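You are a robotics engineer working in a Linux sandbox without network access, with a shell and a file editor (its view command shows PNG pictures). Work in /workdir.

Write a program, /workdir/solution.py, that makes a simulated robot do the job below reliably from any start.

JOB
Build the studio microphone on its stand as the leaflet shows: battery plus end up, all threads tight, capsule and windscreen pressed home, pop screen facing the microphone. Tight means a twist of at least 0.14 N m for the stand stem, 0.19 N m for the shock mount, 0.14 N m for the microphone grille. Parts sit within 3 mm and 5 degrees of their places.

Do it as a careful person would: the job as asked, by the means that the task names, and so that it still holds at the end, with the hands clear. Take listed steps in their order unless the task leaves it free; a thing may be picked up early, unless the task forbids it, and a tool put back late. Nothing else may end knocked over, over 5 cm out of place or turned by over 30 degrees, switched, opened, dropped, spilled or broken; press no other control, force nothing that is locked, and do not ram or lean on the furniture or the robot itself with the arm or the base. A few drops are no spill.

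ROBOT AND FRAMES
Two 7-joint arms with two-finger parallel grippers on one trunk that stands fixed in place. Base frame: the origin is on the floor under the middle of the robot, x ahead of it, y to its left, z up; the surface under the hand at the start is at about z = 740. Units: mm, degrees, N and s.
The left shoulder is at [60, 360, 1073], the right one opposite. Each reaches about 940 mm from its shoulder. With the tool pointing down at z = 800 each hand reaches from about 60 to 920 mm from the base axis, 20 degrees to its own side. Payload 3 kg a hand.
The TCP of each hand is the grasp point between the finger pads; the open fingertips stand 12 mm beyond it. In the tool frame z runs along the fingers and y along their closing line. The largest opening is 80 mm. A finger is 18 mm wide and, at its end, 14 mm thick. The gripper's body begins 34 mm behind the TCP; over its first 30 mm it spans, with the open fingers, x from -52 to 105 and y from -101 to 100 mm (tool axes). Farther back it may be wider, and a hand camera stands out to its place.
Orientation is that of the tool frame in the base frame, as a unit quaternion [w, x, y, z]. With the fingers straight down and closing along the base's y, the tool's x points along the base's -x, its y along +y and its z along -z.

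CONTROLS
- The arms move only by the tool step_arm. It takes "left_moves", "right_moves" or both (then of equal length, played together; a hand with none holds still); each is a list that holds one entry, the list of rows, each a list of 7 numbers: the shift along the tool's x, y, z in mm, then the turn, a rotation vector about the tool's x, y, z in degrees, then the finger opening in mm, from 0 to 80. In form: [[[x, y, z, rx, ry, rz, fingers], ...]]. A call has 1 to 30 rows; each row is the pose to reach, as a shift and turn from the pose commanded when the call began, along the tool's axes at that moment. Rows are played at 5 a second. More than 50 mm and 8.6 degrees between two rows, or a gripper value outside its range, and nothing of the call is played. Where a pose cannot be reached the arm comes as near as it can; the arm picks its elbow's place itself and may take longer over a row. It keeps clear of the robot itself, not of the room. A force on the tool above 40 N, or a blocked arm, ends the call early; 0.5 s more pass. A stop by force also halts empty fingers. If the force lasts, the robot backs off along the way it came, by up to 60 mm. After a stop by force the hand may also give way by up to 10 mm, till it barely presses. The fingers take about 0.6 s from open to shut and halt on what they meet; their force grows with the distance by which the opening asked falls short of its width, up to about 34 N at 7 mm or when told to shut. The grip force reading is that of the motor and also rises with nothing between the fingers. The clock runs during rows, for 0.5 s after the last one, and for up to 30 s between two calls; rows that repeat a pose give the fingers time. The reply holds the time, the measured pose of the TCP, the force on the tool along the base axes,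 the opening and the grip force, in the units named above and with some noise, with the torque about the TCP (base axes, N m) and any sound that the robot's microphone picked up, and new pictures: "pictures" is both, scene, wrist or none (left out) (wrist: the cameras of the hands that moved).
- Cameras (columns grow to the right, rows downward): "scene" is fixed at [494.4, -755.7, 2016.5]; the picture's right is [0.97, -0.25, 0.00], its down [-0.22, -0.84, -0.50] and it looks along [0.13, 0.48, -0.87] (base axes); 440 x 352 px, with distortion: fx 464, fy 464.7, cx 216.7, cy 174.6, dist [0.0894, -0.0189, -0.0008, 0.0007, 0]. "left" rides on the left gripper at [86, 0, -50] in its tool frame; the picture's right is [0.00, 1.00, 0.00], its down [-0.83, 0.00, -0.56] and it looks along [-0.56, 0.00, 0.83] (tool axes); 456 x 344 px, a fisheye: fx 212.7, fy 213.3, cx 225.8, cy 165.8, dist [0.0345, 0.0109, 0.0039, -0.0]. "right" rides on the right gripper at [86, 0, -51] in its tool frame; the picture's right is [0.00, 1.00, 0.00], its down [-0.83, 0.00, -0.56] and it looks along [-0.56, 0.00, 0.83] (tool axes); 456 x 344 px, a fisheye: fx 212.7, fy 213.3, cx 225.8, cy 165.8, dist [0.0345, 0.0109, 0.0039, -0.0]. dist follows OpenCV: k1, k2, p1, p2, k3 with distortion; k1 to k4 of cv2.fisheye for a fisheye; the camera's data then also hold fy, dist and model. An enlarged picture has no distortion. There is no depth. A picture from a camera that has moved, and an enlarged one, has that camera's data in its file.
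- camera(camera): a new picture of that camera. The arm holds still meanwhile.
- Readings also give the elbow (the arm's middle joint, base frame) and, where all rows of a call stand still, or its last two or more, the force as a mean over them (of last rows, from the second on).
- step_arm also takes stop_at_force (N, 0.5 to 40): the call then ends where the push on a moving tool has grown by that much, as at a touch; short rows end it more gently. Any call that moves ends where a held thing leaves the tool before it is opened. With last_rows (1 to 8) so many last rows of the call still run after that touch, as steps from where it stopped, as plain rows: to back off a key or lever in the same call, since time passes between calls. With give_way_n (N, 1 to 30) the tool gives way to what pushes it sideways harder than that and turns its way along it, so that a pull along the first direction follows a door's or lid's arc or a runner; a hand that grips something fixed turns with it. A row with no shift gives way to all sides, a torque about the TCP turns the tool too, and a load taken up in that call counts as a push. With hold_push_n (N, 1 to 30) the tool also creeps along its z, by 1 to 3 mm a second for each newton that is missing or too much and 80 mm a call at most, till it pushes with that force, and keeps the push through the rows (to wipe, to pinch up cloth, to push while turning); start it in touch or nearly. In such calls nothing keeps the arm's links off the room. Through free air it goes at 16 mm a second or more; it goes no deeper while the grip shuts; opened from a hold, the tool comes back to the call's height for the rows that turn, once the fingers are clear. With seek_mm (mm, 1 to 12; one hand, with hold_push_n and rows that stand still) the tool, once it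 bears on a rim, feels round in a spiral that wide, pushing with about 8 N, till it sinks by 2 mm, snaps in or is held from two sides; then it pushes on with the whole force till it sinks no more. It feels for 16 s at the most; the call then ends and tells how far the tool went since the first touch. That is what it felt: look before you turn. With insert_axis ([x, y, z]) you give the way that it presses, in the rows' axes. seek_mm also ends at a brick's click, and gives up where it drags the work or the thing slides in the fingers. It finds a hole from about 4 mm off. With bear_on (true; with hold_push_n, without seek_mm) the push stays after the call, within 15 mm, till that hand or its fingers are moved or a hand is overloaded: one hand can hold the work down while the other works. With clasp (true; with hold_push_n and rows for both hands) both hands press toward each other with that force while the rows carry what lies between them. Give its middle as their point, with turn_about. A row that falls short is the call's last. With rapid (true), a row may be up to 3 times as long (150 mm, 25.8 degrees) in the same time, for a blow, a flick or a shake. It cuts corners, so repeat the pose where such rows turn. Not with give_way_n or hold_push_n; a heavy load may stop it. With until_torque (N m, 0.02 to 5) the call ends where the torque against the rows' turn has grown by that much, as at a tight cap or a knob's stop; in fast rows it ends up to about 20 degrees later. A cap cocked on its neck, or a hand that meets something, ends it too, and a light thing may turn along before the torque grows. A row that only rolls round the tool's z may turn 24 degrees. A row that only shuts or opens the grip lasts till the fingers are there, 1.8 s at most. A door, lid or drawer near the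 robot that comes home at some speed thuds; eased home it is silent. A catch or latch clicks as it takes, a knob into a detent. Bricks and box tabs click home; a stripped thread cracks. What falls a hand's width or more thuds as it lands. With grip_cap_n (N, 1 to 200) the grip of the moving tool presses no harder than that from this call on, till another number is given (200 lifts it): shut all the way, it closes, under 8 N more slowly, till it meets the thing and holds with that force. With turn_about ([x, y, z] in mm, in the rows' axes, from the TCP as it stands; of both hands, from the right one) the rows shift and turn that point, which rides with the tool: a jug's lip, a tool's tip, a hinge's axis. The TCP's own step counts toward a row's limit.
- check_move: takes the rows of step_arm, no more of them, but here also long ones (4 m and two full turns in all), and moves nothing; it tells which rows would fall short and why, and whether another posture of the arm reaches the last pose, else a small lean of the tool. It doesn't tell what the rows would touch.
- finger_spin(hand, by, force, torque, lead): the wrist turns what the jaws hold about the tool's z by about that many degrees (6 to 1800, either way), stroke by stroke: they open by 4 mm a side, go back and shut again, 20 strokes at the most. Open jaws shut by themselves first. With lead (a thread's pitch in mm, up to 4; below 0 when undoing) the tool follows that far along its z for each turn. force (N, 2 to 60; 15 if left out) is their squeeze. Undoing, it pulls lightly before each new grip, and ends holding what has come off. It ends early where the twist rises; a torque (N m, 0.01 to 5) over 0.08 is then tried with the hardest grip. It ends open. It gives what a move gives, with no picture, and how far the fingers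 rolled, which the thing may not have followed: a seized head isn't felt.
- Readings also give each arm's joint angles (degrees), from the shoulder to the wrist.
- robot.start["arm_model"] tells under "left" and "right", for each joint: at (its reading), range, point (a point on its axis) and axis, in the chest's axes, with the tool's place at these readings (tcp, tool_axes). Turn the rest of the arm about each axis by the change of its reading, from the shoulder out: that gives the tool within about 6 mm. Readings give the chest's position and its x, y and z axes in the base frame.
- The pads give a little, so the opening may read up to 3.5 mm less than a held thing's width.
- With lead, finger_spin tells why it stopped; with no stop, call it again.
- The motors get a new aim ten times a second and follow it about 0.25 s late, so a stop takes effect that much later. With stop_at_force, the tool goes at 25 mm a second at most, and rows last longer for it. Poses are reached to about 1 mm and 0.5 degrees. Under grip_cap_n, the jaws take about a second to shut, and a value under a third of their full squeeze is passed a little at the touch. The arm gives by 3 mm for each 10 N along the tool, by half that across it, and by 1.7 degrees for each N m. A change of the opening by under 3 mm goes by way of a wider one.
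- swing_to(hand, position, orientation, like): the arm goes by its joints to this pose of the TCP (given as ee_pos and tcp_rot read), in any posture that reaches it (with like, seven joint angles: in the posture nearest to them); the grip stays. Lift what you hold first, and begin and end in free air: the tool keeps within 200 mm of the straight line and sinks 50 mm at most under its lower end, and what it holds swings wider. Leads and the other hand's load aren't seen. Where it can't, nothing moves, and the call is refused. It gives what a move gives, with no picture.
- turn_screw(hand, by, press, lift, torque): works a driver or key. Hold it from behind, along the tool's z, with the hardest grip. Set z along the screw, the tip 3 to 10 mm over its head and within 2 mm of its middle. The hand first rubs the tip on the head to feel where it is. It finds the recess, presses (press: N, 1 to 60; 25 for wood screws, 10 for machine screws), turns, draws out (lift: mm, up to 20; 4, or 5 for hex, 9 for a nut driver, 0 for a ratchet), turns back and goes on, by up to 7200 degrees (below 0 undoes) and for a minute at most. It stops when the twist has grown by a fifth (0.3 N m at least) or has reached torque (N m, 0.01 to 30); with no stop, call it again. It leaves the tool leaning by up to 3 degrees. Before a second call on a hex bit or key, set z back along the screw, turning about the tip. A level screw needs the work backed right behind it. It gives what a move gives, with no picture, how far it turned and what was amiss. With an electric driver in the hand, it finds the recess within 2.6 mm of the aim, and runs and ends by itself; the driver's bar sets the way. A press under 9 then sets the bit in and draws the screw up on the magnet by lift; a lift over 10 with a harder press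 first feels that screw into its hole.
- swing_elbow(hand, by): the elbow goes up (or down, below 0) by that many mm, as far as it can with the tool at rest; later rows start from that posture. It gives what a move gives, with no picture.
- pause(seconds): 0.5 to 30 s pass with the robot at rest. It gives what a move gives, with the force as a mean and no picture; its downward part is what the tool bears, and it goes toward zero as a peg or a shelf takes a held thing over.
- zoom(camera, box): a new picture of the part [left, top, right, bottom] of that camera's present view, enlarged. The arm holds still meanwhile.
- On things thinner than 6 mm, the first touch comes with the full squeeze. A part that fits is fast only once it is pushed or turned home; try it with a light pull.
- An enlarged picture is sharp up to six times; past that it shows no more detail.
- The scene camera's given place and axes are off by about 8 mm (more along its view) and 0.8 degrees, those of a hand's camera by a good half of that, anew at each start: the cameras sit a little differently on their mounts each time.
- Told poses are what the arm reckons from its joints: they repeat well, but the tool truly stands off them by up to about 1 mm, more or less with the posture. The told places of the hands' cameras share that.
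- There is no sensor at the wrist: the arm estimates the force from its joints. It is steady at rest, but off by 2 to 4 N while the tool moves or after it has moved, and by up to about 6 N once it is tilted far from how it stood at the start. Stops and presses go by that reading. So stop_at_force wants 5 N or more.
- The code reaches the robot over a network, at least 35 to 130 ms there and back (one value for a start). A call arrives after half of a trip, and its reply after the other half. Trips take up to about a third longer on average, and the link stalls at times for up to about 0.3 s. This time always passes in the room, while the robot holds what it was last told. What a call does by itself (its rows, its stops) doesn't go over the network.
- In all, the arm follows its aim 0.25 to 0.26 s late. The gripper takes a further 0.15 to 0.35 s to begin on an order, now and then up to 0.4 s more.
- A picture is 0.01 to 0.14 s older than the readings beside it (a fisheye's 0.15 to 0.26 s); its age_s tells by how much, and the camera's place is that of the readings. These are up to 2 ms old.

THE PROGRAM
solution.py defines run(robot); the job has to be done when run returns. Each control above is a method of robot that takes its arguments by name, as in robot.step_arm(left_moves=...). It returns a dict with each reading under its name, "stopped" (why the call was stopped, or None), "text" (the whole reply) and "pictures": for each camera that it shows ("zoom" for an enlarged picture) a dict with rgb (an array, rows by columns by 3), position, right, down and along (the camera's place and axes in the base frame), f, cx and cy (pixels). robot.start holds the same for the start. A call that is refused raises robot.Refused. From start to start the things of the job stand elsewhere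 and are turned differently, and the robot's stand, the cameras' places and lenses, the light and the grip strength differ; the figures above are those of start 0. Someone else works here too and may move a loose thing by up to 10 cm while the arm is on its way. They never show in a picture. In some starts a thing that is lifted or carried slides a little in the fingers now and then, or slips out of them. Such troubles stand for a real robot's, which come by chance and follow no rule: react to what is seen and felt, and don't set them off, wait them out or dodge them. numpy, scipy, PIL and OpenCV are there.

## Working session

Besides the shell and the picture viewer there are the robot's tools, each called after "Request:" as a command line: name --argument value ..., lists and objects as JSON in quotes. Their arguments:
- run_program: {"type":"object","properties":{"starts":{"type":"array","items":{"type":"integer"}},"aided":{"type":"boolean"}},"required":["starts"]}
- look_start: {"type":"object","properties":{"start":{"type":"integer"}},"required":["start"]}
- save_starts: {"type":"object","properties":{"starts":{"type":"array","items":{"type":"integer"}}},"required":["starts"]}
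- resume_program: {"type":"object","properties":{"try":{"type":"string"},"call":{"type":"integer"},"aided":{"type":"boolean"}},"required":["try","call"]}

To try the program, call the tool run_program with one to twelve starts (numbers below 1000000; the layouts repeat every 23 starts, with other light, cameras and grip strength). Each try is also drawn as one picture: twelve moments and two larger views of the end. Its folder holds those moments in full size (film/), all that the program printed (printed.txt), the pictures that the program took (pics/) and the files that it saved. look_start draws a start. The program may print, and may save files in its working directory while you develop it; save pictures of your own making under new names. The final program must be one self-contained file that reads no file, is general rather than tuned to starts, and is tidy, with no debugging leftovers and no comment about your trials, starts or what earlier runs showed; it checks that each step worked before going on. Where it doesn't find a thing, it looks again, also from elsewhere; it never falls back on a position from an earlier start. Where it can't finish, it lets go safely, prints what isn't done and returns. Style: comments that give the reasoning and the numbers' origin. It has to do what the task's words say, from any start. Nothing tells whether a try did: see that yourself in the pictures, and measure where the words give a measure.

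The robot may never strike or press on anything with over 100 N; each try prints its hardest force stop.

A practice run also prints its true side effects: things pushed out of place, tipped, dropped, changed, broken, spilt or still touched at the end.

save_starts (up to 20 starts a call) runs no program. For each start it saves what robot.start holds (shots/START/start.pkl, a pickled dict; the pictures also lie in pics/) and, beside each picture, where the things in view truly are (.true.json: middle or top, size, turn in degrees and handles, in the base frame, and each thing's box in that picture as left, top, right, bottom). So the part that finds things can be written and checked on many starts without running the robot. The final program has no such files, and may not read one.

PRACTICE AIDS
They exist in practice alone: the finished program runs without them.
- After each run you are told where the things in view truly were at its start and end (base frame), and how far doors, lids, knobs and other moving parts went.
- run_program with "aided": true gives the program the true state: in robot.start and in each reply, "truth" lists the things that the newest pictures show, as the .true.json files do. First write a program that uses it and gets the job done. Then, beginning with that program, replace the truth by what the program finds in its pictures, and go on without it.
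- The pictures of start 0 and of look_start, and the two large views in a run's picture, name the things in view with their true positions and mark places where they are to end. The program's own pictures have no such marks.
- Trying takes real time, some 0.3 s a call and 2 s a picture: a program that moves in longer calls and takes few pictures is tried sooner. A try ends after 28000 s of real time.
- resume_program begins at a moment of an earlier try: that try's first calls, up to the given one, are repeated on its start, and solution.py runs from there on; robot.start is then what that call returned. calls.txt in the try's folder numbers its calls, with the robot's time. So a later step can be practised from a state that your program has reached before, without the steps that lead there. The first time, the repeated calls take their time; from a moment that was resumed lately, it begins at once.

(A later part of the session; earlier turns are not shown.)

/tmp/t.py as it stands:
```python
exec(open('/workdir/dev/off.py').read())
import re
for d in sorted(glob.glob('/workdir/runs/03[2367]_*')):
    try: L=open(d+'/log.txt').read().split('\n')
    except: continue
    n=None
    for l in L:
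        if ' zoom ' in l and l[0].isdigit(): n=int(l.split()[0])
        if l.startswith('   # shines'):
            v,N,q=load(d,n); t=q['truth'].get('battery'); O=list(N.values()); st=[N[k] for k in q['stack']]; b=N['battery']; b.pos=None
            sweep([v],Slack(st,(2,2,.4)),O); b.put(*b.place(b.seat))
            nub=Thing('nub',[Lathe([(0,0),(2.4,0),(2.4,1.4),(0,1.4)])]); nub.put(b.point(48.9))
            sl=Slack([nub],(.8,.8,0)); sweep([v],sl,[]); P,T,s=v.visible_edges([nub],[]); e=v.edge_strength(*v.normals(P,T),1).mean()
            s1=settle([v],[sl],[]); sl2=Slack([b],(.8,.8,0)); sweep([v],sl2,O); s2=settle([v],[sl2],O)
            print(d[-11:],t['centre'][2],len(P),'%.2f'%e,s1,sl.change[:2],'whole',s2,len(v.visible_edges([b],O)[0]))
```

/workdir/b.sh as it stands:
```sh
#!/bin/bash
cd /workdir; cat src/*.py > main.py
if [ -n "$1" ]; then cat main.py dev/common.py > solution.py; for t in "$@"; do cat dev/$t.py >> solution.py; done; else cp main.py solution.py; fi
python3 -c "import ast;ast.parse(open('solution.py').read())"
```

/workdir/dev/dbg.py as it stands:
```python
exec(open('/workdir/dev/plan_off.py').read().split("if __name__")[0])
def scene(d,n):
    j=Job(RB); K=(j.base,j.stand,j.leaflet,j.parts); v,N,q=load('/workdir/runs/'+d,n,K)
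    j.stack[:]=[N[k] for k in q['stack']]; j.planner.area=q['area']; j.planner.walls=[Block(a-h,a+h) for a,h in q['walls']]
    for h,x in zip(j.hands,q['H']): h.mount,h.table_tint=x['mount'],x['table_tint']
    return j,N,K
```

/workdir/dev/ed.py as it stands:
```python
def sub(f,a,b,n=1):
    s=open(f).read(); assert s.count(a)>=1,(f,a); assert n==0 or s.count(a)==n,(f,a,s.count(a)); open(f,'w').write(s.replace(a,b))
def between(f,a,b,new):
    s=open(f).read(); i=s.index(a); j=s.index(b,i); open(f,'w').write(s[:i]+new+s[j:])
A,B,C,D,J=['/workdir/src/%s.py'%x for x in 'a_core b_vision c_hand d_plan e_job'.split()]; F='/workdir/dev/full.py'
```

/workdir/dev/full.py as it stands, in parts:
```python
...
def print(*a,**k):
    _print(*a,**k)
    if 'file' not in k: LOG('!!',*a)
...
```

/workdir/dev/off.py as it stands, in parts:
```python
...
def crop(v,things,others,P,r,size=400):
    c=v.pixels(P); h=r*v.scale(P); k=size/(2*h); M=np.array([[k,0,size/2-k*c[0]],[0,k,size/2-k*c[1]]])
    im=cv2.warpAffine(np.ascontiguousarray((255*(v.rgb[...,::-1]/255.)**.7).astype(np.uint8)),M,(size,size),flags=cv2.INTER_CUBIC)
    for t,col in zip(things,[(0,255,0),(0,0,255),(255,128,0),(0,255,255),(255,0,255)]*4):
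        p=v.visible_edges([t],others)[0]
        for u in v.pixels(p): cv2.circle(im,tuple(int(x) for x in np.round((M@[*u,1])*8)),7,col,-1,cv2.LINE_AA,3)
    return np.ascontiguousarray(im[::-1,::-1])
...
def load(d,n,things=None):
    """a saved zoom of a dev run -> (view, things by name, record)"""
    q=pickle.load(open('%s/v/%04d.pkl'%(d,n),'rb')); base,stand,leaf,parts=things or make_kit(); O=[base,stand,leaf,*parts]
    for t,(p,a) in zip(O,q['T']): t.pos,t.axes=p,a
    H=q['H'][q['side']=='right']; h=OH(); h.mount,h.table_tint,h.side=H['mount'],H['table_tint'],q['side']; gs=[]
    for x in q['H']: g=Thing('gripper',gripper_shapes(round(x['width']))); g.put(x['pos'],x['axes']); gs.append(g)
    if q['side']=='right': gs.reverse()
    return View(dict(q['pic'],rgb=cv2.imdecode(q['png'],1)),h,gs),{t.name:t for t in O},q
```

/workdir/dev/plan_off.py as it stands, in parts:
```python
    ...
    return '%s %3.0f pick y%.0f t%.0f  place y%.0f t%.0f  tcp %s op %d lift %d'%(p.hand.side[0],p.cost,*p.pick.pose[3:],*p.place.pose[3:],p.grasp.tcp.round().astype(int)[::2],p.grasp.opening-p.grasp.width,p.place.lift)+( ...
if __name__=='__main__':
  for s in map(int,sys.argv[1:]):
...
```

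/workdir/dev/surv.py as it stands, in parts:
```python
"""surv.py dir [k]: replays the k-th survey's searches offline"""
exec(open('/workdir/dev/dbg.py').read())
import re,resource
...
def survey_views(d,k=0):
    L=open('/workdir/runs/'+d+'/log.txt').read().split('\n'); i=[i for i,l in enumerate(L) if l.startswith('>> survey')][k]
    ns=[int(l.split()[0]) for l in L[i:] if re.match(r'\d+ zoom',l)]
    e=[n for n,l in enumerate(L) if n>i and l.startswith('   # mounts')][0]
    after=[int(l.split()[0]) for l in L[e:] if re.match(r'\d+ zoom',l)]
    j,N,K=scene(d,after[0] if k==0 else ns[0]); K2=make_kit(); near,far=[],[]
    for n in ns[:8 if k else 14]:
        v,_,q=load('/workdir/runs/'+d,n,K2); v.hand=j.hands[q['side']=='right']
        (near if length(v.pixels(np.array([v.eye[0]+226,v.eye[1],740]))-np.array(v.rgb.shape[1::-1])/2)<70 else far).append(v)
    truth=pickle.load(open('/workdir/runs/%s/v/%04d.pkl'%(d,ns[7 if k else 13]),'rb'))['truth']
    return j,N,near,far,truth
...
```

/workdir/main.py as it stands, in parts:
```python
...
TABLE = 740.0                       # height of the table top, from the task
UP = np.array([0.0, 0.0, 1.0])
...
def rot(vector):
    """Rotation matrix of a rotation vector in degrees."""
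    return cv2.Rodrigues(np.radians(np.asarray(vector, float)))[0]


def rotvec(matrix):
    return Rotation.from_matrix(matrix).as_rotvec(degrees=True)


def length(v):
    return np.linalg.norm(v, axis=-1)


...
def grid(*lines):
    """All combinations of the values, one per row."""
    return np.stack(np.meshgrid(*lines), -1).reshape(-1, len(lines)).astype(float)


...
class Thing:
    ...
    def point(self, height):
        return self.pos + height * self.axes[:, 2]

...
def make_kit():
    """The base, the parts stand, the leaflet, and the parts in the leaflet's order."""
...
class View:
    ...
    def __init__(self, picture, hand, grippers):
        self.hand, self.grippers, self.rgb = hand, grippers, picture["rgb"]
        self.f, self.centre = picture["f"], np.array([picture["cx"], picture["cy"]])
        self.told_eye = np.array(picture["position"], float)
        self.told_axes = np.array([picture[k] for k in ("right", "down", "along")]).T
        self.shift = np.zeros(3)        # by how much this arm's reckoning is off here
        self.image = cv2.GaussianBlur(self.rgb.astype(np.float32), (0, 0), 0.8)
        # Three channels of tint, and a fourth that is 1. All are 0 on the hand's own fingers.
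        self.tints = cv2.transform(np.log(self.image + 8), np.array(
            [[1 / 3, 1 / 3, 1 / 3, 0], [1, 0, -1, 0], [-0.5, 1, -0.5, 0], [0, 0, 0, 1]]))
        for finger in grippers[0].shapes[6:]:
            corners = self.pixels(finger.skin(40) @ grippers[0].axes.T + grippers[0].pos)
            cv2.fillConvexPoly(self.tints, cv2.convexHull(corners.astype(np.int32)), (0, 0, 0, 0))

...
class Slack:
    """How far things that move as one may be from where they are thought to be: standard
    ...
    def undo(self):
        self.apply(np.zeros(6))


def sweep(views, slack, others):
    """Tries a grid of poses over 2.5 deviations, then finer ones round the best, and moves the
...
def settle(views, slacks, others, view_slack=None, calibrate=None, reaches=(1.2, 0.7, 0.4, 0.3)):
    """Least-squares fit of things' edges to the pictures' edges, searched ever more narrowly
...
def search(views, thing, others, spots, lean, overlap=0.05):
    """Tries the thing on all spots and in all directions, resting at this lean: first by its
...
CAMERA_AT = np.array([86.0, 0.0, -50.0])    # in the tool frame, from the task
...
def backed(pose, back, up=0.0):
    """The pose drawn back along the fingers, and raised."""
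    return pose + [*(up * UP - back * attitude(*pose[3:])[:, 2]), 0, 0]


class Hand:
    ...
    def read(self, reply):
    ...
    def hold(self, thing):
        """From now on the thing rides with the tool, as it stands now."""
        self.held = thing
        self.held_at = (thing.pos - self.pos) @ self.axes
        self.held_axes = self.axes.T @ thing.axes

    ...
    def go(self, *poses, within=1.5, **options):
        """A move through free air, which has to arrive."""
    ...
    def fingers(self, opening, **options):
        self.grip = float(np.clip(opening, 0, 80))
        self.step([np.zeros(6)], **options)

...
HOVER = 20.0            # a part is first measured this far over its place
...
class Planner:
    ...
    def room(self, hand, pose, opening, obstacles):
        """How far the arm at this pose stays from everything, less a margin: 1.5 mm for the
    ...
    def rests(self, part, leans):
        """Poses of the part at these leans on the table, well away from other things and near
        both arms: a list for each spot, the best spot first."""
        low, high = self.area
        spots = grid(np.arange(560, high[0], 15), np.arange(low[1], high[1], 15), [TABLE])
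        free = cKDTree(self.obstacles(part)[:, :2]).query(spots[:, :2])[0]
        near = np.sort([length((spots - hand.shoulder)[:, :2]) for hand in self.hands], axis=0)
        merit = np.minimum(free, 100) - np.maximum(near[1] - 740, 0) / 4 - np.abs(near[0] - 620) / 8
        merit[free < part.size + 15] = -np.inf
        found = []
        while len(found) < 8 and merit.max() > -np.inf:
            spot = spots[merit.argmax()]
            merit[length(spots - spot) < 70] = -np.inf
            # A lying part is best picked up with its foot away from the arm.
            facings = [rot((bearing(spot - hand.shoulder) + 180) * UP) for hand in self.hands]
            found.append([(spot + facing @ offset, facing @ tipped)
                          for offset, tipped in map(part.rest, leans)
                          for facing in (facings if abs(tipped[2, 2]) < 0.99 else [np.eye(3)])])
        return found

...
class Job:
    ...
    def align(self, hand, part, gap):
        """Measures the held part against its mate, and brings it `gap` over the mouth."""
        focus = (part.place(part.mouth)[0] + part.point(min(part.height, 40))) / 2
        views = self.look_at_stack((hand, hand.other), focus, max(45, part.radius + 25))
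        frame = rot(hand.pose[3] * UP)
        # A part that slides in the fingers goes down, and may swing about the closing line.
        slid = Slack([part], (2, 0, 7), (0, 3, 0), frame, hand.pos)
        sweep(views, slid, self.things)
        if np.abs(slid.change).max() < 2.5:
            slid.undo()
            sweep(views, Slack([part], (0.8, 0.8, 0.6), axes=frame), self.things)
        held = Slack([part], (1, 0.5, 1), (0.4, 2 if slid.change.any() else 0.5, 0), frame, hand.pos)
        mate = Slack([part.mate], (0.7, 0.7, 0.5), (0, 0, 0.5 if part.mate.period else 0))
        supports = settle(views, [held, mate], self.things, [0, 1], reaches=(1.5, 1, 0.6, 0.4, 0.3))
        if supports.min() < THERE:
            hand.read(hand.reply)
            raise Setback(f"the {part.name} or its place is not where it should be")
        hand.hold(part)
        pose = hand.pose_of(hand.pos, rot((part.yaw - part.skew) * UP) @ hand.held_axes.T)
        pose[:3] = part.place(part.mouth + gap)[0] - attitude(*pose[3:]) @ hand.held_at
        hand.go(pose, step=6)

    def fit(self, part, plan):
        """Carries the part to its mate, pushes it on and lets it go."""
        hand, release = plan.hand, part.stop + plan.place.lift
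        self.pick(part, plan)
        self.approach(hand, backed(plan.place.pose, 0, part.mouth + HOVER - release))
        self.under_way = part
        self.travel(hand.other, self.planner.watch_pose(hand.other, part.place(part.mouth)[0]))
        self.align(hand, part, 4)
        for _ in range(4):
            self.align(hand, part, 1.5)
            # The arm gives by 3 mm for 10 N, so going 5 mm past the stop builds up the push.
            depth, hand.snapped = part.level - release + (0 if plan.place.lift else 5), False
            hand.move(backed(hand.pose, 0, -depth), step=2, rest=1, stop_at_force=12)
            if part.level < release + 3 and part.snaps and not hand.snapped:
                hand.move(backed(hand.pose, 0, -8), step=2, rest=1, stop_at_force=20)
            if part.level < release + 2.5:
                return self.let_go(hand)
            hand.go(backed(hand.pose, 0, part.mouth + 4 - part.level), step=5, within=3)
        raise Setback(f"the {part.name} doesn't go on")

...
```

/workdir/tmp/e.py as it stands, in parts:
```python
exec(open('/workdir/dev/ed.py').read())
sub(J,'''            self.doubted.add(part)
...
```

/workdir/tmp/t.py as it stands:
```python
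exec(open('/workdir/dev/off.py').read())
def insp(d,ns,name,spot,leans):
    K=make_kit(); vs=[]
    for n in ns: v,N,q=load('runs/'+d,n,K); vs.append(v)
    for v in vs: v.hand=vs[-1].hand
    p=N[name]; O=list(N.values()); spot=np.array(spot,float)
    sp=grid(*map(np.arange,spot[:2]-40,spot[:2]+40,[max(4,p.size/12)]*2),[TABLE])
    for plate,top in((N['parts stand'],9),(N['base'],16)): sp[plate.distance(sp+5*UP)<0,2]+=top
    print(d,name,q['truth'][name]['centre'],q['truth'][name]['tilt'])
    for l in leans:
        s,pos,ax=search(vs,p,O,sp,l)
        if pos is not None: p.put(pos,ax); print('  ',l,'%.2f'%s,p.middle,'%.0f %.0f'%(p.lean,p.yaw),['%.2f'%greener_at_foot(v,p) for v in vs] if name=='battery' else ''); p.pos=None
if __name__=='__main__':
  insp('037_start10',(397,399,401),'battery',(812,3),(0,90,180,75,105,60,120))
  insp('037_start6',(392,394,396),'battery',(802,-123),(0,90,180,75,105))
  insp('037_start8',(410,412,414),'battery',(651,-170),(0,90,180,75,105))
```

View /workdir/tmp/m.jpg

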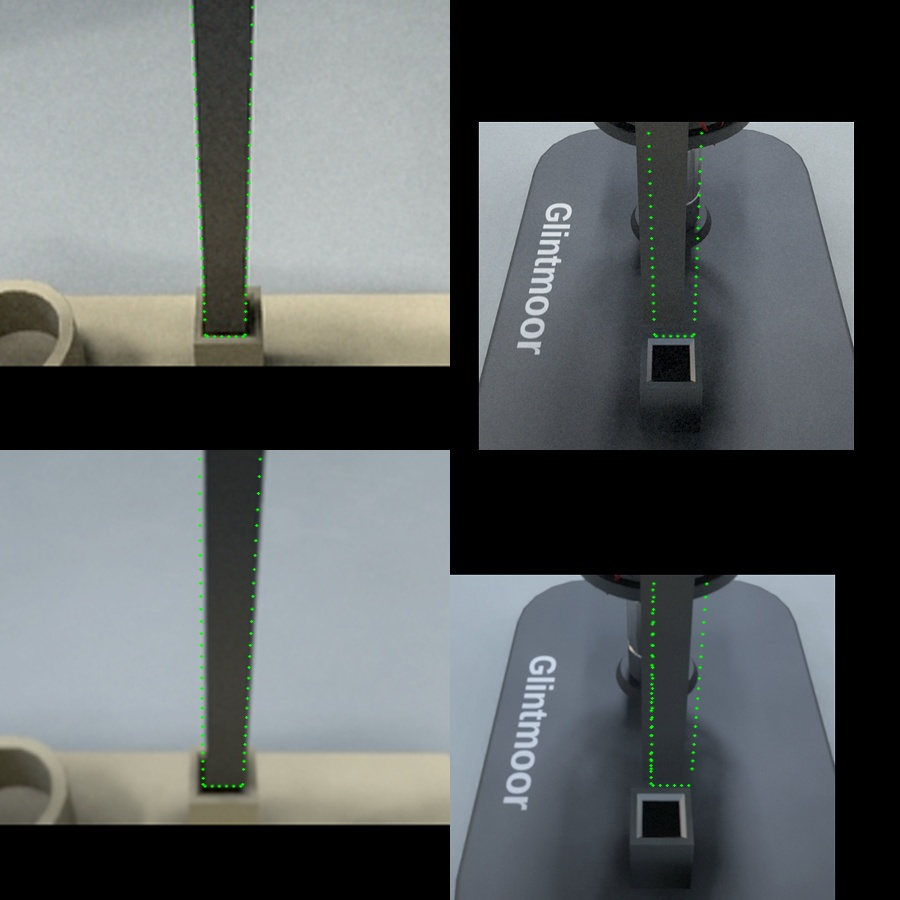

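```bash
cd /workdir; cat > tmp/t9.py <<'E'
exec(open('/workdir/dev/off.py').read())
import sys
for d in sys.argv[1:]:
  for side in ('left','right'):
    R=[]
    for f in sorted(glob.glob('/workdir/runs/%s/v/0*.pkl'%d)):
        q=pickle.load(open(f,'rb'))
        if q['side']!=side: continue
        H=q['H'][side=='right']; p=q['pic']; A=np.array([p[k] for k in('right','down','along')]).T
        R.append([q['n'],*H['pose'],*((p['position']-H['pos'])@H['axes']),*(p['position']-H['pos']-H['axes']@[86,0,-50.5]),*rotvec(H['axes'].T@A)])
    R=np.array(R); print(d,side,'std',R[:,6:].std(0),'mean',R[:,6:].mean(0))
    if d==sys.argv[1] and side=='right':
        with np.printoptions(precision=1): print(R[::2])
E
python3 tmp/t9.py 039_start18 039_start8 039_start6 039_start12
```

```text
039_start18 left std [0.21 0.21 0.19 0.16 0.18 0.2  0.07 0.07 0.05] mean [ 86.04   0.32 -50.89   0.12   0.35   0.38 -26.82 -26.73  87.16]
039_start18 right std [0.73 1.22 0.45 0.19 0.22 0.19 0.06 0.1  0.05] mean [ 87.72   0.45 -50.27  -2.12  -0.75  -0.53 -26.87 -26.81  87.14]
[[  16.   559.5 -541.1 1099.6    0.     0.    88.2   -0.7  -49.9   -2.2   -0.7   -0.6  -26.9  -26.7   87.2]
 [  19.   559.7 -359.4 1101.     0.     0.    88.3   -0.9  -49.8   -2.3   -0.9   -0.7  -26.9  -26.7   87.2]
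 [  22.   559.9 -180.  1100.3    0.     0.    88.3   -0.8  -50.    -2.3   -0.8   -0.5  -26.9  -26.7   87.2]
 [  25.   561.1   -0.  1100.2    0.     0.    88.6   -0.6  -49.6   -2.6   -0.6   -0.9  -26.8  -26.7   87.2]
 [  41.   687.6  -50.6  934.9   26.    -0.1   88.2    0.1  -50.2   -2.1   -0.9   -0.3  -27.   -26.9   87.1]
 [  45.   686.8  -49.5  935.3  186.2   -0.3   84.2    0.7  -49.8   -1.7   -0.9   -0.7  -26.7  -26.9   87.1]
 [  66.   553.3 -219.3 1007.4   50.    10.8   88.1    1.   -50.3   -2.1   -0.9   -0.6  -27.   -26.8   87.2]
 [ 136.   559.5 -216.1 1013.6   49.5   14.9   88.     1.   -50.6   -2.    -0.8   -0.4  -26.9  -26.8   87.1]
 [ 146.   559.5 -216.2 1013.6   49.5   14.9   87.9    1.1  -50.7   -2.    -0.7   -0.3  -26.9  -26.8   87.1]
 [ 199.   837.3  -79.8  857.8   20.    10.    88.4   -0.3  -50.5   -2.1   -1.1   -0.4  -26.9  -26.8   87.2]
 [ 218.   620.1 -290.7 1100.     0.     0.1   88.2   -0.8  -50.    -2.2   -0.8   -0.5  -26.9  -26.7   87.2]
 [ 222.   620.3   70.1 1100.1    0.    -0.5   88.2   -0.5  -50.    -2.2   -0.5   -0.5  -27.   -26.8   87.2]
 [ 229.   752.6 -108.4  897.3   20.1    0.2   88.5   -0.1  -49.9   -2.3   -0.9   -0.6  -26.8  -26.7   87.2]
 [ 234.   826.3  -78.9  877.4   -9.9    9.8   88.1   -1.1  -50.5   -2.3   -0.7   -0.4  -26.8  -26.8   87.2]
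 [ 242.   739.1    3.3  958.3   39.8    9.9   88.     0.2  -50.5   -1.7   -1.1   -0.4  -26.9  -26.7   87.1]
 [ 252.   730.1   -6.8  954.2   39.9   10.5   88.1    0.6  -50.4   -2.    -0.8   -0.5  -26.9  -26.9   87.2]
 [ 272.   558.4 -215.  1056.1   49.7   26.9   87.8    1.2  -51.    -2.1   -0.7   -0.4  -27.   -26.9   87.1]
 [ 295.   560.1 -214.  1056.6   50.    27.2   87.8    1.1  -51.    -2.    -0.7   -0.4  -26.9  -26.8   87.2]
 [ 304.   560.  -214.1 1056.6   50.    27.2   87.7    1.1  -51.    -1.9   -0.7   -0.4  -26.9  -26.8   87.2]
 [ 325.   559.2 -213.5 1057.6   50.    27.3   88.     1.3  -50.8   -2.3   -0.6   -0.7  -26.8  -26.9   87.2]
 [ 338.   831.7 -278.3  929.5  -15.1   -0.1   87.7   -1.2  -49.7   -2.    -0.7   -0.7  -26.8  -26.6   87.2]
 [ 345.   836.  -278.9  792.8  -14.9   -0.1   88.    -1.   -49.9   -2.2   -0.5   -0.6  -26.9  -26.8   87.2]
 [ 351.   738.7   -0.6  960.5   40.5    0.2   88.1    1.   -49.9   -2.2   -0.6   -0.6  -26.8  -26.8   87.1]
 [ 376.   557.8 -213.6 1080.9   49.7   27.1   88.1    1.1  -50.8   -2.1   -0.8   -0.6  -26.8  -26.8   87.2]
 [ 386.   557.7 -213.7 1081.    49.7   27.1   88.     1.2  -50.8   -2.1   -0.6   -0.6  -26.8  -26.8   87.2]
 [ 454.   558.8 -213.2 1098.7   50.    27.3   88.1    0.8  -50.8   -1.9   -1.1   -0.7  -26.8  -26.8   87.1]
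 [ 464.   558.7 -213.5 1098.7   50.    27.3   88.     0.9  -50.8   -1.9   -0.9   -0.7  -26.8  -26.8   87.1]
 [ 475.   713.  -296.1  898.7  -11.4   18.1   88.1   -1.   -50.3   -2.1   -0.6   -0.9  -26.9  -26.8   87.2]
 [ 480.   740.3  -73.9  919.4   90.5   18.1   87.1    2.4  -50.4   -2.4   -1.    -0.5  -26.8  -27.    87.1]
 [ 488.   737.3  -73.7  911.5   90.4   18.4   86.7    1.8  -50.    -1.8   -0.6   -0.7  -26.9  -26.9   87.1]
 [ 500.   738.3  -91.2  946.    89.9   19.    86.6    2.   -50.1   -2.    -0.5   -0.6  -26.8  -27.    87.1]
 [ 521.   530.5 -420.1 1100.2   -0.     0.2   88.1   -0.6  -49.8   -2.1   -0.6   -0.8  -26.9  -26.7   87.2]
 [ 525.   530.4  -59.7 1099.9   -0.1    0.2   88.4   -0.8  -49.9   -2.4   -0.8   -0.7  -26.9  -26.6   87.2]
 [ 531.   655.5 -169.7 1029.3   17.9   -0.    88.1    0.1  -49.7   -2.    -0.5   -0.8  -27.   -26.8   87.3]
 [ 537.   552.4 -292.1 1007.7   50.1   11.8   88.1    1.5  -50.3   -2.4   -0.6   -0.6  -26.9  -26.9   87.2]
 [ 543.   740.7 -179.2  822.5   93.8    7.1   86.8    1.6  -50.1   -1.6   -0.8   -0.5  -26.9  -27.    87. ]
 [ 565.   559.1 -360.1 1100.3   -0.     0.    88.    -0.9  -49.8   -2.    -0.9   -0.7  -26.9  -26.7   87.2]
 [ 569.   559.9   -0.9 1099.9   -0.1    0.3   88.2   -0.8  -50.6   -2.2   -0.8    0.1  -26.8  -26.7   87.2]
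 [ 575.   653.7 -165.9 1027.3   18.1    0.2   88.5   -0.4  -49.8   -2.3   -1.1   -0.7  -26.9  -26.7   87.1]
 [ 581.   556.1 -290.9 1008.2   50.1   11.8   88.     1.6  -50.1   -2.4   -0.4   -0.8  -26.9  -27.    87.2]
 [ 587.   737.4 -108.8  831.    92.3   -7.8   87.3    1.8  -49.6   -1.8   -1.5   -0.7  -26.8  -27.    87.1]
 [ 610.   620.5 -469.8 1099.1   -0.2    0.1   88.5   -1.1  -50.2   -2.5   -1.    -0.3  -26.9  -26.7   87.1]
 [ 614.   619.9 -109.8 1100.7    0.2    0.1   88.3   -0.7  -49.9   -2.3   -0.8   -0.6  -26.9  -26.8   87.2]
 [ 620.   689.3  -60.  1034.7  -56.5   -0.1   86.6   -1.9  -50.    -2.    -0.5   -0.5  -26.8  -26.7   87.2]
 [ 624.   767.  -221.3  916.7  108.3    0.    86.1    2.3  -50.    -2.1   -0.8   -0.5  -26.7  -27.    87.1]
 [ 632.   735.1 -134.7 1034.4   92.7  -15.6   87.     2.4  -49.9   -2.3   -1.2   -0.3  -26.9  -26.9   87.1]
 [ 640.   735.9 -147.6  805.7   92.6  -13.2   86.7    2.   -50.    -1.9   -0.9   -0.4  -26.9  -26.8   87.1]
 [ 646.   737.5  -83.5  850.5   90.1   58.4   86.6    1.8  -50.8   -1.8   -0.6   -0.3  -26.9  -26.9   87.1]
 [ 660.   671.6 -346.8  920.8  -11.6    0.    87.7   -0.7  -49.9   -1.9   -0.4   -0.6  -26.9  -26.7   87.2]
 [ 670.   737.7  -75.5 1016.1   -0.2   -0.2   88.1   -0.9  -49.9   -2.1   -0.8   -0.5  -26.9  -26.7   87.1]
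 [ 680.   738.4  -74.7 1026.9    0.2    0.2   88.3   -0.7  -50.2   -2.3   -0.8   -0.4  -26.9  -26.7   87.2]
 [ 700.   558.9 -215.2 1058.2   49.8   27.3   88.1    1.   -51.1   -2.2   -1.    -0.5  -26.9  -26.7   87.2]
 [ 718.   559.2 -214.1 1057.7   50.3   27.3   88.1    1.4  -51.2   -2.5   -0.8   -0.3  -26.8  -26.9   87.1]]
039_start8 left std [0.24 0.24 0.17 0.2  0.19 0.15 0.07 0.06 0.05] mean [ 86.07   0.28 -50.85   0.13   0.33   0.35 -26.75 -26.83  87.01]
039_start8 right std [0.96 1.13 0.4  0.18 0.2  0.19 0.07 0.07 0.05] mean [ 87.63   0.47 -50.29  -2.07  -0.76  -0.52 -26.75 -26.74  87.06]
039_start6 left std [0.29 0.24 0.19 0.19 0.19 0.19 0.06 0.05 0.05] mean [ 86.33   0.2  -50.91  -0.27   0.43   0.37 -26.8  -26.75  87.05]
039_start6 right std [0.78 0.72 0.43 0.16 0.18 0.21 0.05 0.06 0.06] mean [ 87.36  -1.37 -50.39  -0.27  -2.14  -0.53 -26.85 -26.76  87.07]
039_start12 left std [0.25 0.15 0.22 0.18 0.17 0.2  0.06 0.06 0.06] mean [ 86.08  -0.2  -50.79  -0.2   -0.17   0.31 -26.87 -26.78  87.07]
039_start12 right std [0.41 0.66 0.33 0.18 0.18 0.19 0.07 0.06 0.04] mean [ 85.09   0.27 -49.67   0.88   1.1   -0.47 -26.88 -26.85  87.03]
```

```bash
cd /workdir
python3 - <<'E'
exec(open('dev/ed.py').read())
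sub(B,'''        self.told_eye = np.array(picture["position"], float)
''','''        # The picture's own place may be some 2 mm off the TCP's, always the same way in the room.
        # What counts here is where things are for the fingers.
        self.told_eye = hand.pos + hand.axes @ CAMERA_AT
''')
sub('/workdir/dev/off.py',"h.mount,h.table_tint,h.side=H['mount'],H['table_tint'],q['side']","h.mount,h.table_tint,h.side,h.pos,h.axes=H['mount'],H['table_tint'],q['side'],H['pos'],H['axes']")
E
./b.sh full; cat dev/plan_off.py | head -24; cat > dev/al.py <<'E'
"""al.py dir... : replays every align offline, against the truth"""
exec(open('/workdir/dev/dbg.py').read())
import re
def replay(d,n,name):
    j,N,K=scene(d,n); vs=[]; 
    for k in (n,n+1):
        v,_,q=load('/workdir/runs/'+d,k,make_kit()); vs.append(v)
        if k==n: q0=q
    hand=j.hands[q0['side']=='right']
    for h,x in zip(j.hands,q0['H']):
        h.pos,h.axes,h.pose=x['pos'],x['axes'],x['pose']; v=vs[h is not hand]; v.hand=h; h.zoom=lambda *a,v=v: v; h.go=lambda *a,**k: None; h.read=lambda r: None
    p=N[name]; hand.hold(p); was=p.pos.copy()
    try: j.align(hand,p,1.5); ok=True
    except Setback: ok=False
    T=q['truth']; m=p.mate if p.mate.name in T else None
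    root=j.base if p.mate is j.base else p.mate
    e=(p.middle-root.middle)-(np.array(T[name]['centre'])-T[root.name]['centre']) if root.name in T else np.zeros(3)
    return ok,e,p.pos-was,vs,p,j,hand.side
if __name__=='__main__':
  for d in sys.argv[2:]:
    L=open('/workdir/runs/'+d+'/log.txt').read().split('\n'); out=[]
    for i,l in enumerate(L):
        if l.startswith('   # align'):
            name=re.search(r"\('(.*?)'",l)[1]; n=int(L[i-2].split()[0])
            if sys.argv[1]!='all' and name not in sys.argv[1]: continue
            ok,e,ch,vs,p,j,side=replay(d,n,name)
            if sys.argv[1]!='all' or not ok or length(e[:2])>1.6 or abs(e[2])>2: print(d,n,name,side[0],ok,'err',e,'change',ch,flush=True)
E
python3 dev/al.py post 039_start{6,8,10,12,14,18,19}
```

```text
exec(open('/workdir/dev/off.py').read())
TT=json.load(open('/workdir/tmp/truth.json')); LF=json.load(open('/workdir/tmp/leaf.json'))
class RB: start=pickle.load(open('/workdir/shots/7/start.pkl','rb'))
def world(s):
    L,R=Hand(RB,'left'),Hand(RB,'right'); L.other,R.other=R,L
    base,stand,leaf,parts=make_kit(); O=[base,stand,leaf,*parts]; N={t.name:t for t in O}
    for ss in (s,s+23):
        for k,t in TT.get(str(ss),{}).items():
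            if k in TRUE: N[TRUE[k]].put([*t['centre'][:2],t['foot_top_z'][0]],rot(t['yaw']*UP))
    if stand.pos is None and parts[9].pos is not None: stand.put(parts[9].pos-parts[9].axes@HOLDER,parts[9].axes)
    x,y,yaw=LF[str(s)]; leaf.put([x,y,740],rot(yaw*UP)@rot([0,30,0]))
    P=Planner((L,R),O,parts); P.fence_in()
    P.foreign=np.vstack([Lathe([(0,0),(r,0),(r,h),(0,h)],at=base.pos+[dx,dy,0]).skin() for dx,dy,r,h in((40,-500,25,150),(-60,-540,30,18),(45,-590,19,118))])
    return P,base,stand,parts
def ps(P,p):
    w=P.walls; P.walls=[]; f=min(P.room(p.hand,backed(st.pose,b),p.grasp.opening,P.foreign) for st in (p.pick,p.place) for b in (0,50)); P.walls=w
    return '%s %3.0f pick y%.0f t%.0f  place y%.0f t%.0f  tcp %s op %d lift %d'%(p.hand.side[0],p.cost,*p.pick.pose[3:],*p.place.pose[3:],p.grasp.tcp.round().astype(int)[::2],p.grasp.opening-p.grasp.width,p.place.lift)+(' FOREIGN %.0f'%f if f<25 else '')
if __name__=='__main__':
  for s in map(int,sys.argv[1:]):
    P,base,stand,parts=world(s); print('== layout',s,base.pos,[t.name for t in parts if t.pos is None]); t0=time.time()
    awkward=[p for p in parts if p.pos is not None and not P.direct(p)]; print('  awkward',[p.name for p in awkward],'%.0fs'%(time.time()-t0))
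    for part in parts:
        t0=time.time()
        for a in list(awkward):
039_start6 464 post r True err [ 0.72 -0.35  0.88] change [0.05 0.78 0.97]
039_start6 467 post r True err [ 0.44  0.27 -5.18] change [-0.24  2.64 -5.83]
039_start8 491 post r True err [ 1.16 -1.66 -1.52] change [ 1.3   0.54 -0.12]
039_start8 494 post r True err [-0.38  0.79 -4.08] change [-0.22  3.69 -2.93]
039_start8 499 post r True err [-0.13  0.5  -9.18] change [-0.85  3.57 -1.78]
039_start8 504 post r True err [-0.57  0.75  0.89] change [-0.74  4.4  12.98]
039_start8 509 post r True err [-0.33  0.87 -9.77] change [-1.15  4.64  8.65]
039_start8 591 post r True err [0.38 0.26 1.07] change [ 0.58 -0.56 -0.85]
039_start8 594 post r True err [-0.29  0.2   0.68] change [0.39 3.43 1.91]
039_start10 427 post r True err [-0.23 -0.19  0.46] change [-0.65  0.52  1.13]
039_start10 430 post r True err [ 0.03 -0.1  -5.47] change [ 0.39  2.33 -6.33]
039_start12 433 post r True err [ 0.11 -0.48 -0.18] change [ 0.28 -1.33  0.64]
039_start12 436 post r True err [ 1.79 -1.04 -6.  ] change [-0.21 -1.65 -6.14]
039_start14 489 post r True err [-0.49  0.08  1.  ] change [-0.28 -1.71  1.48]
039_start14 492 post r True err [-0.52  0.03 -5.07] change [-0.93 -0.98 -5.82]
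039_start18 480 post r True err [0.36 0.45 0.13] change [0.19 1.39 1.85]
039_start18 483 post r True err [-0.11  0.57 -4.32] change [ 0.06  3.76 -3.16]
039_start18 488 post r True err [0.24 0.45 0.05] change [-0.51  1.15  8.45]
039_start18 493 post r True err [  1.21   0.28 -23.05] change [-0.41  0.96 -7.29]
039_start18 643 post r True err [0.16 0.66 0.03] change [-0.19  0.38  5.39]
039_start18 646 post r True err [-0.02 -0.36 -7.08] change [-0.52  2.85 -4.65]
039_start19 482 post r True err [-0.35 -0.28  0.45] change [-0.06 -1.72  1.36]
039_start19 485 post r True err [ 1.16 -1.64 -6.66] change [-0.07 -1.33 -7.6 ]
```

```bash
cd /workdir; python3 - <<'E'
exec(open('dev/ed.py').read())
sub(J,'''        # A part that slides in the fingers goes down, and may swing about the closing line.
        slid = Slack([part], (2, 0, 7), (0, 3, 0), frame, hand.pos)
        sweep(views, slid, self.things)
''','''        # A part that slides in the fingers goes down, and may swing about the closing line.
        # That is looked for only from high up, where the mate's edges can't be taken for its own.
        slid = Slack([part], (2, 0, 7), (0, 3, 0), frame, hand.pos)
        if part.level > part.mouth + HOVER / 2:
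            sweep(views, slid, self.things)
''')
sub(J,'''        self.align(hand, part, 4)
        for _ in range(4):
            self.align(hand, part, 1.5)
''','''        for _ in range(4):
            self.align(hand, part, 4)
            self.align(hand, part, 1.5)
''')
sub(J,"hand.go(backed(hand.pose, 0, part.mouth + 4 - part.level), step=5, within=3)","hand.go(backed(hand.pose, 0, part.mouth + HOVER - part.level), step=5, within=3)")
E
./b.sh full; python3 dev/al.py all 039_start{6,10,12,14} > tmp/al1.txt & python3 dev/al.py all 039_start{8,11,18,19} > tmp/al2.txt; wait; cat tmp/al1.txt tmp/al2.txt
python3 - <<'E'
import json,numpy as np
T=json.load(open('/workdir/tmp/truth.json'))
for s in range(23):
    t={**T.get(str(s+23),{}),**T[str(s)]}; b=t.get('microphone stand base',{}).get('centre')
    P=np.array([v['centre'][:2] for k,v in t.items() if k.startswith(('microphone','name','green','orange','square','pop','stand','shock','red'))])
    print(s,b,P.min(0),P.max(0))
E
```

```text
039_start8 468 windscreen r True err [-0.07  0.03  2.47] change [2.11 1.1  1.06]
039_start8 491 post r True err [ 1.16 -1.66 -1.52] change [ 1.3   0.54 -0.12]
039_start8 494 post r True err [ 1.56 -1.39 -1.44] change [ 1.95  1.27 -0.3 ]
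039_start8 499 post r True err [ 2.13 -2.05 -7.18] change [1.83 0.53 0.21]
039_start8 504 post r True err [  1.24  -1.19 -11.79] change [1.53 1.78 0.31]
039_start8 509 post r True err [  2.24  -1.99 -18.73] change [ 2.19  0.86 -0.34]
039_start8 594 post r True err [ 1.16 -1.42 -0.59] change [1.72 2.01 0.63]
039_start18 488 post r True err [ 1.34 -0.86 -8.52] change [ 0.89 -0.46 -0.07]
039_start18 493 post r True err [  1.24   0.23 -15.85] change [-0.47  1.04 -0.09]
039_start18 646 post r True err [ 1.6  -2.25 -1.83] change [1.37 0.64 0.58]
0 [740.0, -125.0, 760.0] [ 581. -404.] [874. 210.]
1 [740.0, 25.0, 760.0] [ 572. -327.] [880. 370.]
2 [740.0, 25.0, 760.0] [ 577. -304.] [851. 400.]
3 [790.0, 75.0, 760.0] [ 639. -297.] [911. 486.]
4 [740.0, 75.0, 760.0] [ 597. -281.] [1045.  461.]
5 [740.0, -25.0, 760.0] [ 591. -396.] [856. 337.]
6 [740.0, -25.0, 760.0] [ 611. -304.] [838. 365.]
7 [740.0, 75.0, 760.0] [ 565. -276.] [875. 411.]
8 [740.0, -25.0, 760.0] [ 564. -418.] [841. 371.]
9 [740.0, 25.0, 760.0] [ 573. -375.] [902. 376.]
10 [740.0, 75.0, 760.0] [ 591. -377.] [868. 369.]
11 [790.0, 25.0, 760.0] [ 606. -332.] [1040.  433.]
12 [790.0, 25.0, 760.0] [ 645. -294.] [882. 367.]
13 [790.0, 25.0, 760.0] [ 649. -305.] [868. 381.]
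14 [790.0, 25.0, 760.0] [ 637. -327.] [902. 434.]
15 [740.0, 175.0, 760.0] [ 600. -188.] [850. 556.]
16 [740.0, 25.0, 760.0] [ 576. -338.] [840. 431.]
17 [740.0, 25.0, 760.0] [ 574. -354.] [887. 368.]
18 [740.0, -25.0, 760.0] [ 585. -347.] [839. 386.]
19 [740.0, 25.0, 760.0] [ 579. -284.] [885. 393.]
20 [740.0, 75.0, 760.0] [ 575. -275.] [833. 470.]
21 [740.0, 75.0, 760.0] [ 598. -286.] [859. 454.]
22 [740.0, -25.0, 760.0] [ 582. -330.] [903. 348.]
```

```bash
cd /workdir; cat dev/mont.py; ls shots/11/pics shots/0/pics; python3 dev/mont.py tmp/m.jpg 3 1 n shots/{0,7,11,13,14,17}/pics/000_scene.png
```

```text
import sys,cv2,numpy as np,os
def mont(files,out,cols=4,scale=1.0,rot=False):
    ims=[]
    for f in files:
        im=cv2.imread(f)
        if rot: im=np.ascontiguousarray(im[::-1,::-1])
        im=cv2.resize(im,None,fx=scale,fy=scale,interpolation=cv2.INTER_CUBIC if scale>=1 else cv2.INTER_AREA)
        cv2.putText(im,os.path.basename(f)[:-4],(3,14),0,0.45,(0,255,255),1)
        ims.append(im)
    h=max(i.shape[0] for i in ims); w=max(i.shape[1] for i in ims)
    rows=(len(ims)+cols-1)//cols
    M=np.zeros((rows*h,cols*w,3),np.uint8)
    for k,i in enumerate(ims): M[k//cols*h:k//cols*h+i.shape[0],k%cols*w:k%cols*w+i.shape[1]]=i
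    cv2.imwrite(out,M)
if __name__=='__main__':
    mont(sys.argv[5:],sys.argv[1],int(sys.argv[2]),float(sys.argv[3]),sys.argv[4]=='r')
shots/0/pics:
000_left.json
000_left.png
000_left.true.json
000_right.json
000_right.png
000_right.true.json
000_scene.json
000_scene.png
000_scene.true.json

shots/11/pics:
000_left.json
000_left.png
000_left.true.json
000_right.json
000_right.png
000_right.true.json
000_scene.json
000_scene.png
000_scene.true.json
```

View /workdir/tmp/m.jpg

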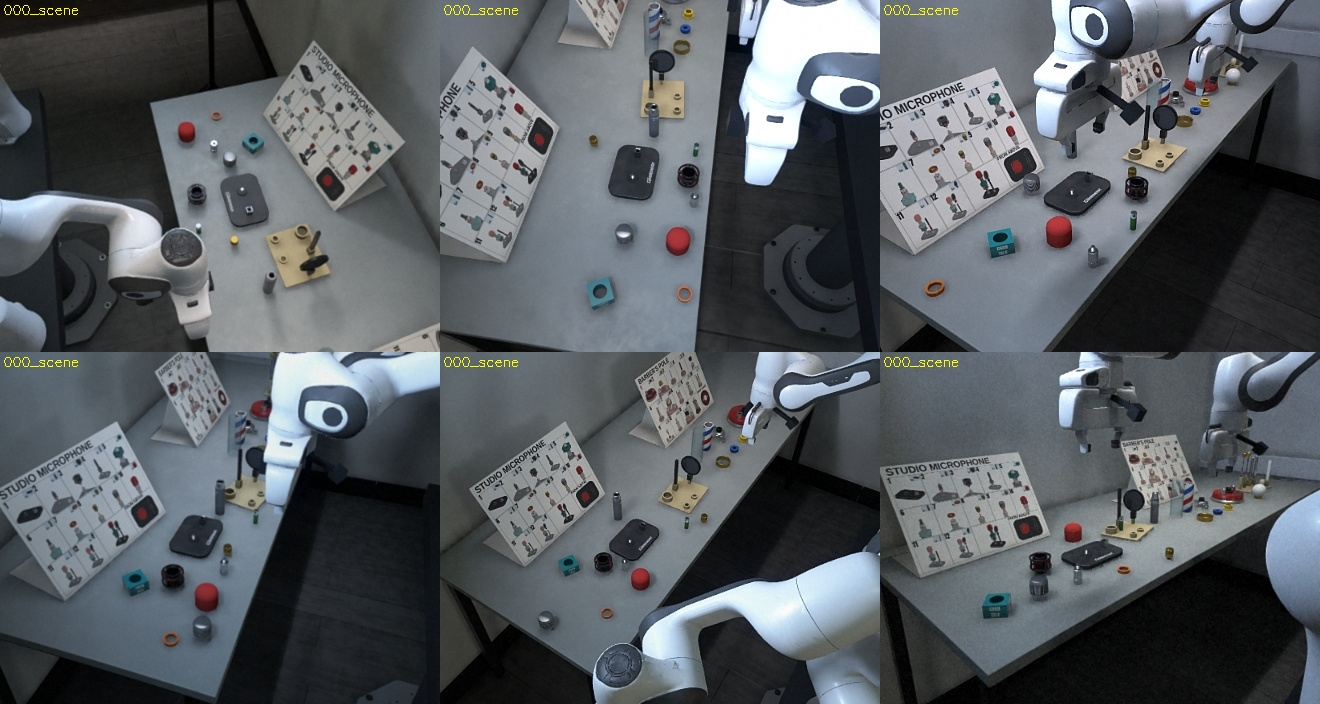

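```bash
cd /workdir; python3 - <<'E'
exec(open('dev/ed.py').read())
sub(D,'''        low, high = self.area
        spots = grid(np.arange(560, high[0], 15), np.arange(low[1], high[1], 15), [TABLE])
''','''        # Only where the kit has stood is there surely a table.
        low, high = self.area
        spots = grid(np.arange(low[0] + 25, high[0], 15), np.arange(low[1], high[1], 15), [TABLE])
''')
E
./b.sh full; cat > tmp/t8.py <<'E'
exec(open('/workdir/dev/al.py').read().split("if __name__")[0])
ims=[]
for d,n in (('039_start8',491),('039_start8',594),('039_start18',646)):
    ok,e,ch,vs,p,j,side=replay(d,n,'post'); print(d,n,e,ch,p.lean)
    ims.append(np.vstack([crop(v,[p,j.base],j.things,p.point(20),45,450) for v in vs]))
cv2.imwrite('tmp/m.jpg',np.hstack(ims))
E
python3 tmp/t8.py
```

```text
039_start8 491 [ 1.16 -1.66 -1.52] [ 1.3   0.54 -0.12] 0.4814326093029089
039_start8 594 [ 1.16 -1.42 -0.59] [1.72 2.01 0.63] 0.6469963073794437
039_start18 646 [ 1.6  -2.25 -1.83] [1.37 0.64 0.58] 0.33743956695815425
```

View /workdir/tmp/m.jpg

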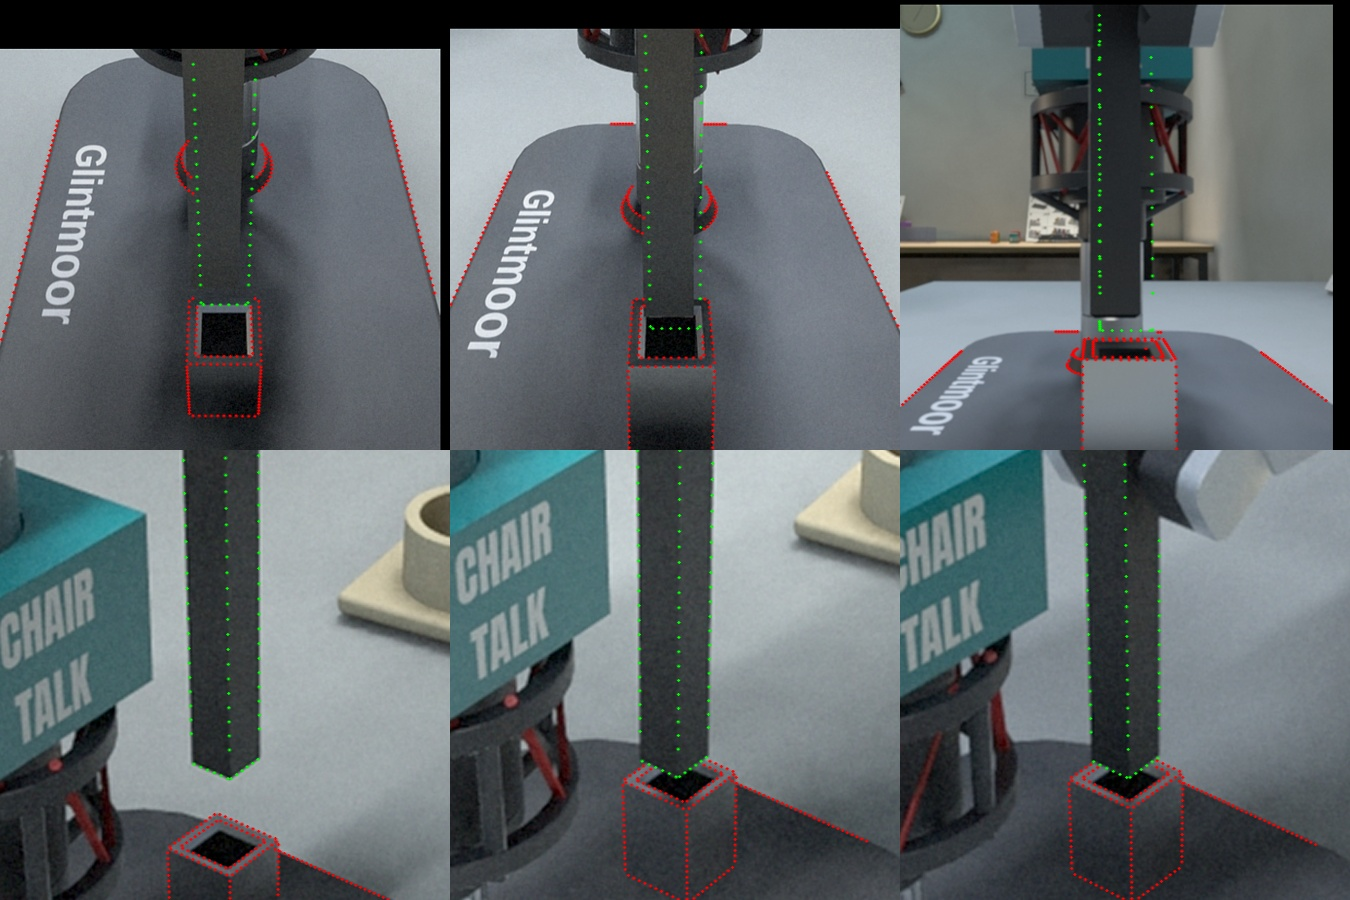

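```bash
cd /workdir; cat > tmp/t10.py <<'E'
exec(open('/workdir/dev/dbg.py').read())
import re
for d in sys.argv[1:]:
    L=open('/workdir/runs/'+d+'/log.txt').read().split('\n'); out=[]
    for i,l in enumerate(L):
        if l.startswith('>> slide'):
            n=int(L[i+1].split()[0]); v,N,q=load('/workdir/runs/'+d,n); H=q['H'][q['side']=='right']; p=N[H['held']]; O=list(N.values())
            s=Slack([p],(0.3,1,0.8),axes=rot(H['pose'][3]*UP)); sweep([v],s,O); sup,=settle([v],[s],O)
            out.append('%s:%s%+.1f'%(p.name[-4:],q['side'][0],s.change[1]))
    print(d,*out,flush=True)
E
python3 tmp/t10.py 039_start{6,8,10,11} & python3 tmp/t10.py 039_start{12,14,18,19}; wait
```

```text
039_start12 stem:l+0.1 ount:l+0.0 body:r+0.3 cube:l+0.1 tery:r+0.0 ring:l+0.1 sule:l+0.1 ille:l+0.0 reen:l-0.2 post:r+0.0 reen:r-0.7
039_start6 stem:l-0.4 ount:l-0.5 body:l-0.4 cube:l-0.7 tery:r+0.1 ring:l-0.3 sule:l-0.6 ille:l-0.4 reen:l-0.6 post:r-0.2 reen:r-0.1
039_start14 stem:l-0.2 ount:l-0.4 body:r-0.4 cube:l-0.3 tery:l-0.5 ring:l-0.1 sule:l-0.1 ille:l-0.1 reen:l-0.3 post:r+0.2 reen:r+0.0
039_start8 sule:r+0.1 stem:l-0.1 ount:l+0.0 body:l-0.5 cube:l-0.4 tery:r+0.3 ring:l-0.2 sule:r+0.2 sule:l-0.1 ille:l-0.1 reen:r+0.8 post:r+0.1 post:r+0.2 post:r-0.4 reen:r+0.1
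039_start10 stem:l+0.1 ount:l-0.1 body:r-0.1 cube:l+0.1 tery:r+0.9 ring:l+0.1 sule:l-0.4 ille:l+0.1 reen:l+0.2 post:r+0.5 reen:r+0.7
039_start18 stem:l+0.2 ount:l+0.1 body:r+0.1 body:r+1.0 cube:l-0.1 tery:l-0.3 ring:l+0.1 sule:r+0.8 ille:l+0.1 reen:l+0.1 post:r+0.4 post:r+0.3 post:r+0.6 reen:r+0.7
039_start11 ille:l-0.0 stem:l+0.2 ount:l+0.2 body:r-0.6 cube:l+0.4 tery:l+0.0 ring:l+0.3 sule:l+0.3
039_start19 stem:l-0.2 ount:l-0.4 body:l-0.4 cube:l-0.5 tery:l+0.3 ring:l-0.3 ring:l-0.4 sule:r-0.1 ille:l-0.3 reen:l-0.5 post:r+0.2 reen:r+1.5
```

```bash
cd /workdir; python3 - <<'E'
exec(open('dev/ed.py').read())
sub(J,'''            slid.undo()
            sweep(views, Slack([part], (0.8, 0.8, 0.6), axes=frame), self.things)
''','''            # The pads have centred it along the closing line, but not across that line.
            slid.undo()
            sweep(views, Slack([part], (1.6, 0.55, 0.8), axes=frame), self.things)
''')
E
./b.sh full; python3 dev/al.py all 039_start{6,10,12,14} > tmp/al1.txt & python3 dev/al.py all 039_start{8,11,18,19} > tmp/al2.txt; wait; cat tmp/al1.txt tmp/al2.txt; python3 tmp/t8.py
```

```text
039_start8 499 post r True err [-0.22  0.65 -9.12] change [-0.75  3.51 -1.72]
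039_start8 504 post r True err [ -0.75   1.11 -13.47] change [-0.66  4.23 -1.36]
039_start8 509 post r True err [ -0.46   1.13 -18.81] change [-0.93  4.39 -0.4 ]
039_start18 488 post r True err [ 0.06  0.67 -8.01] change [-0.63  1.26  0.46]
039_start18 493 post r True err [  0.99   0.52 -16.05] change [-0.54  1.14 -0.27]
039_start18 646 post r True err [-0.12 -0.21 -4.13] change [-0.49  2.86 -1.7 ]
039_start8 491 [-0.76  0.52  0.38] [-0.76  2.89  1.76] 0.38054537067911154
039_start8 594 [-0.24  0.15  0.63] [0.36 3.49 1.84] 0.6567986961273515
039_start18 646 [-0.12 -0.21 -4.13] [-0.49  2.86 -1.7 ] 0.2032822364600139
```

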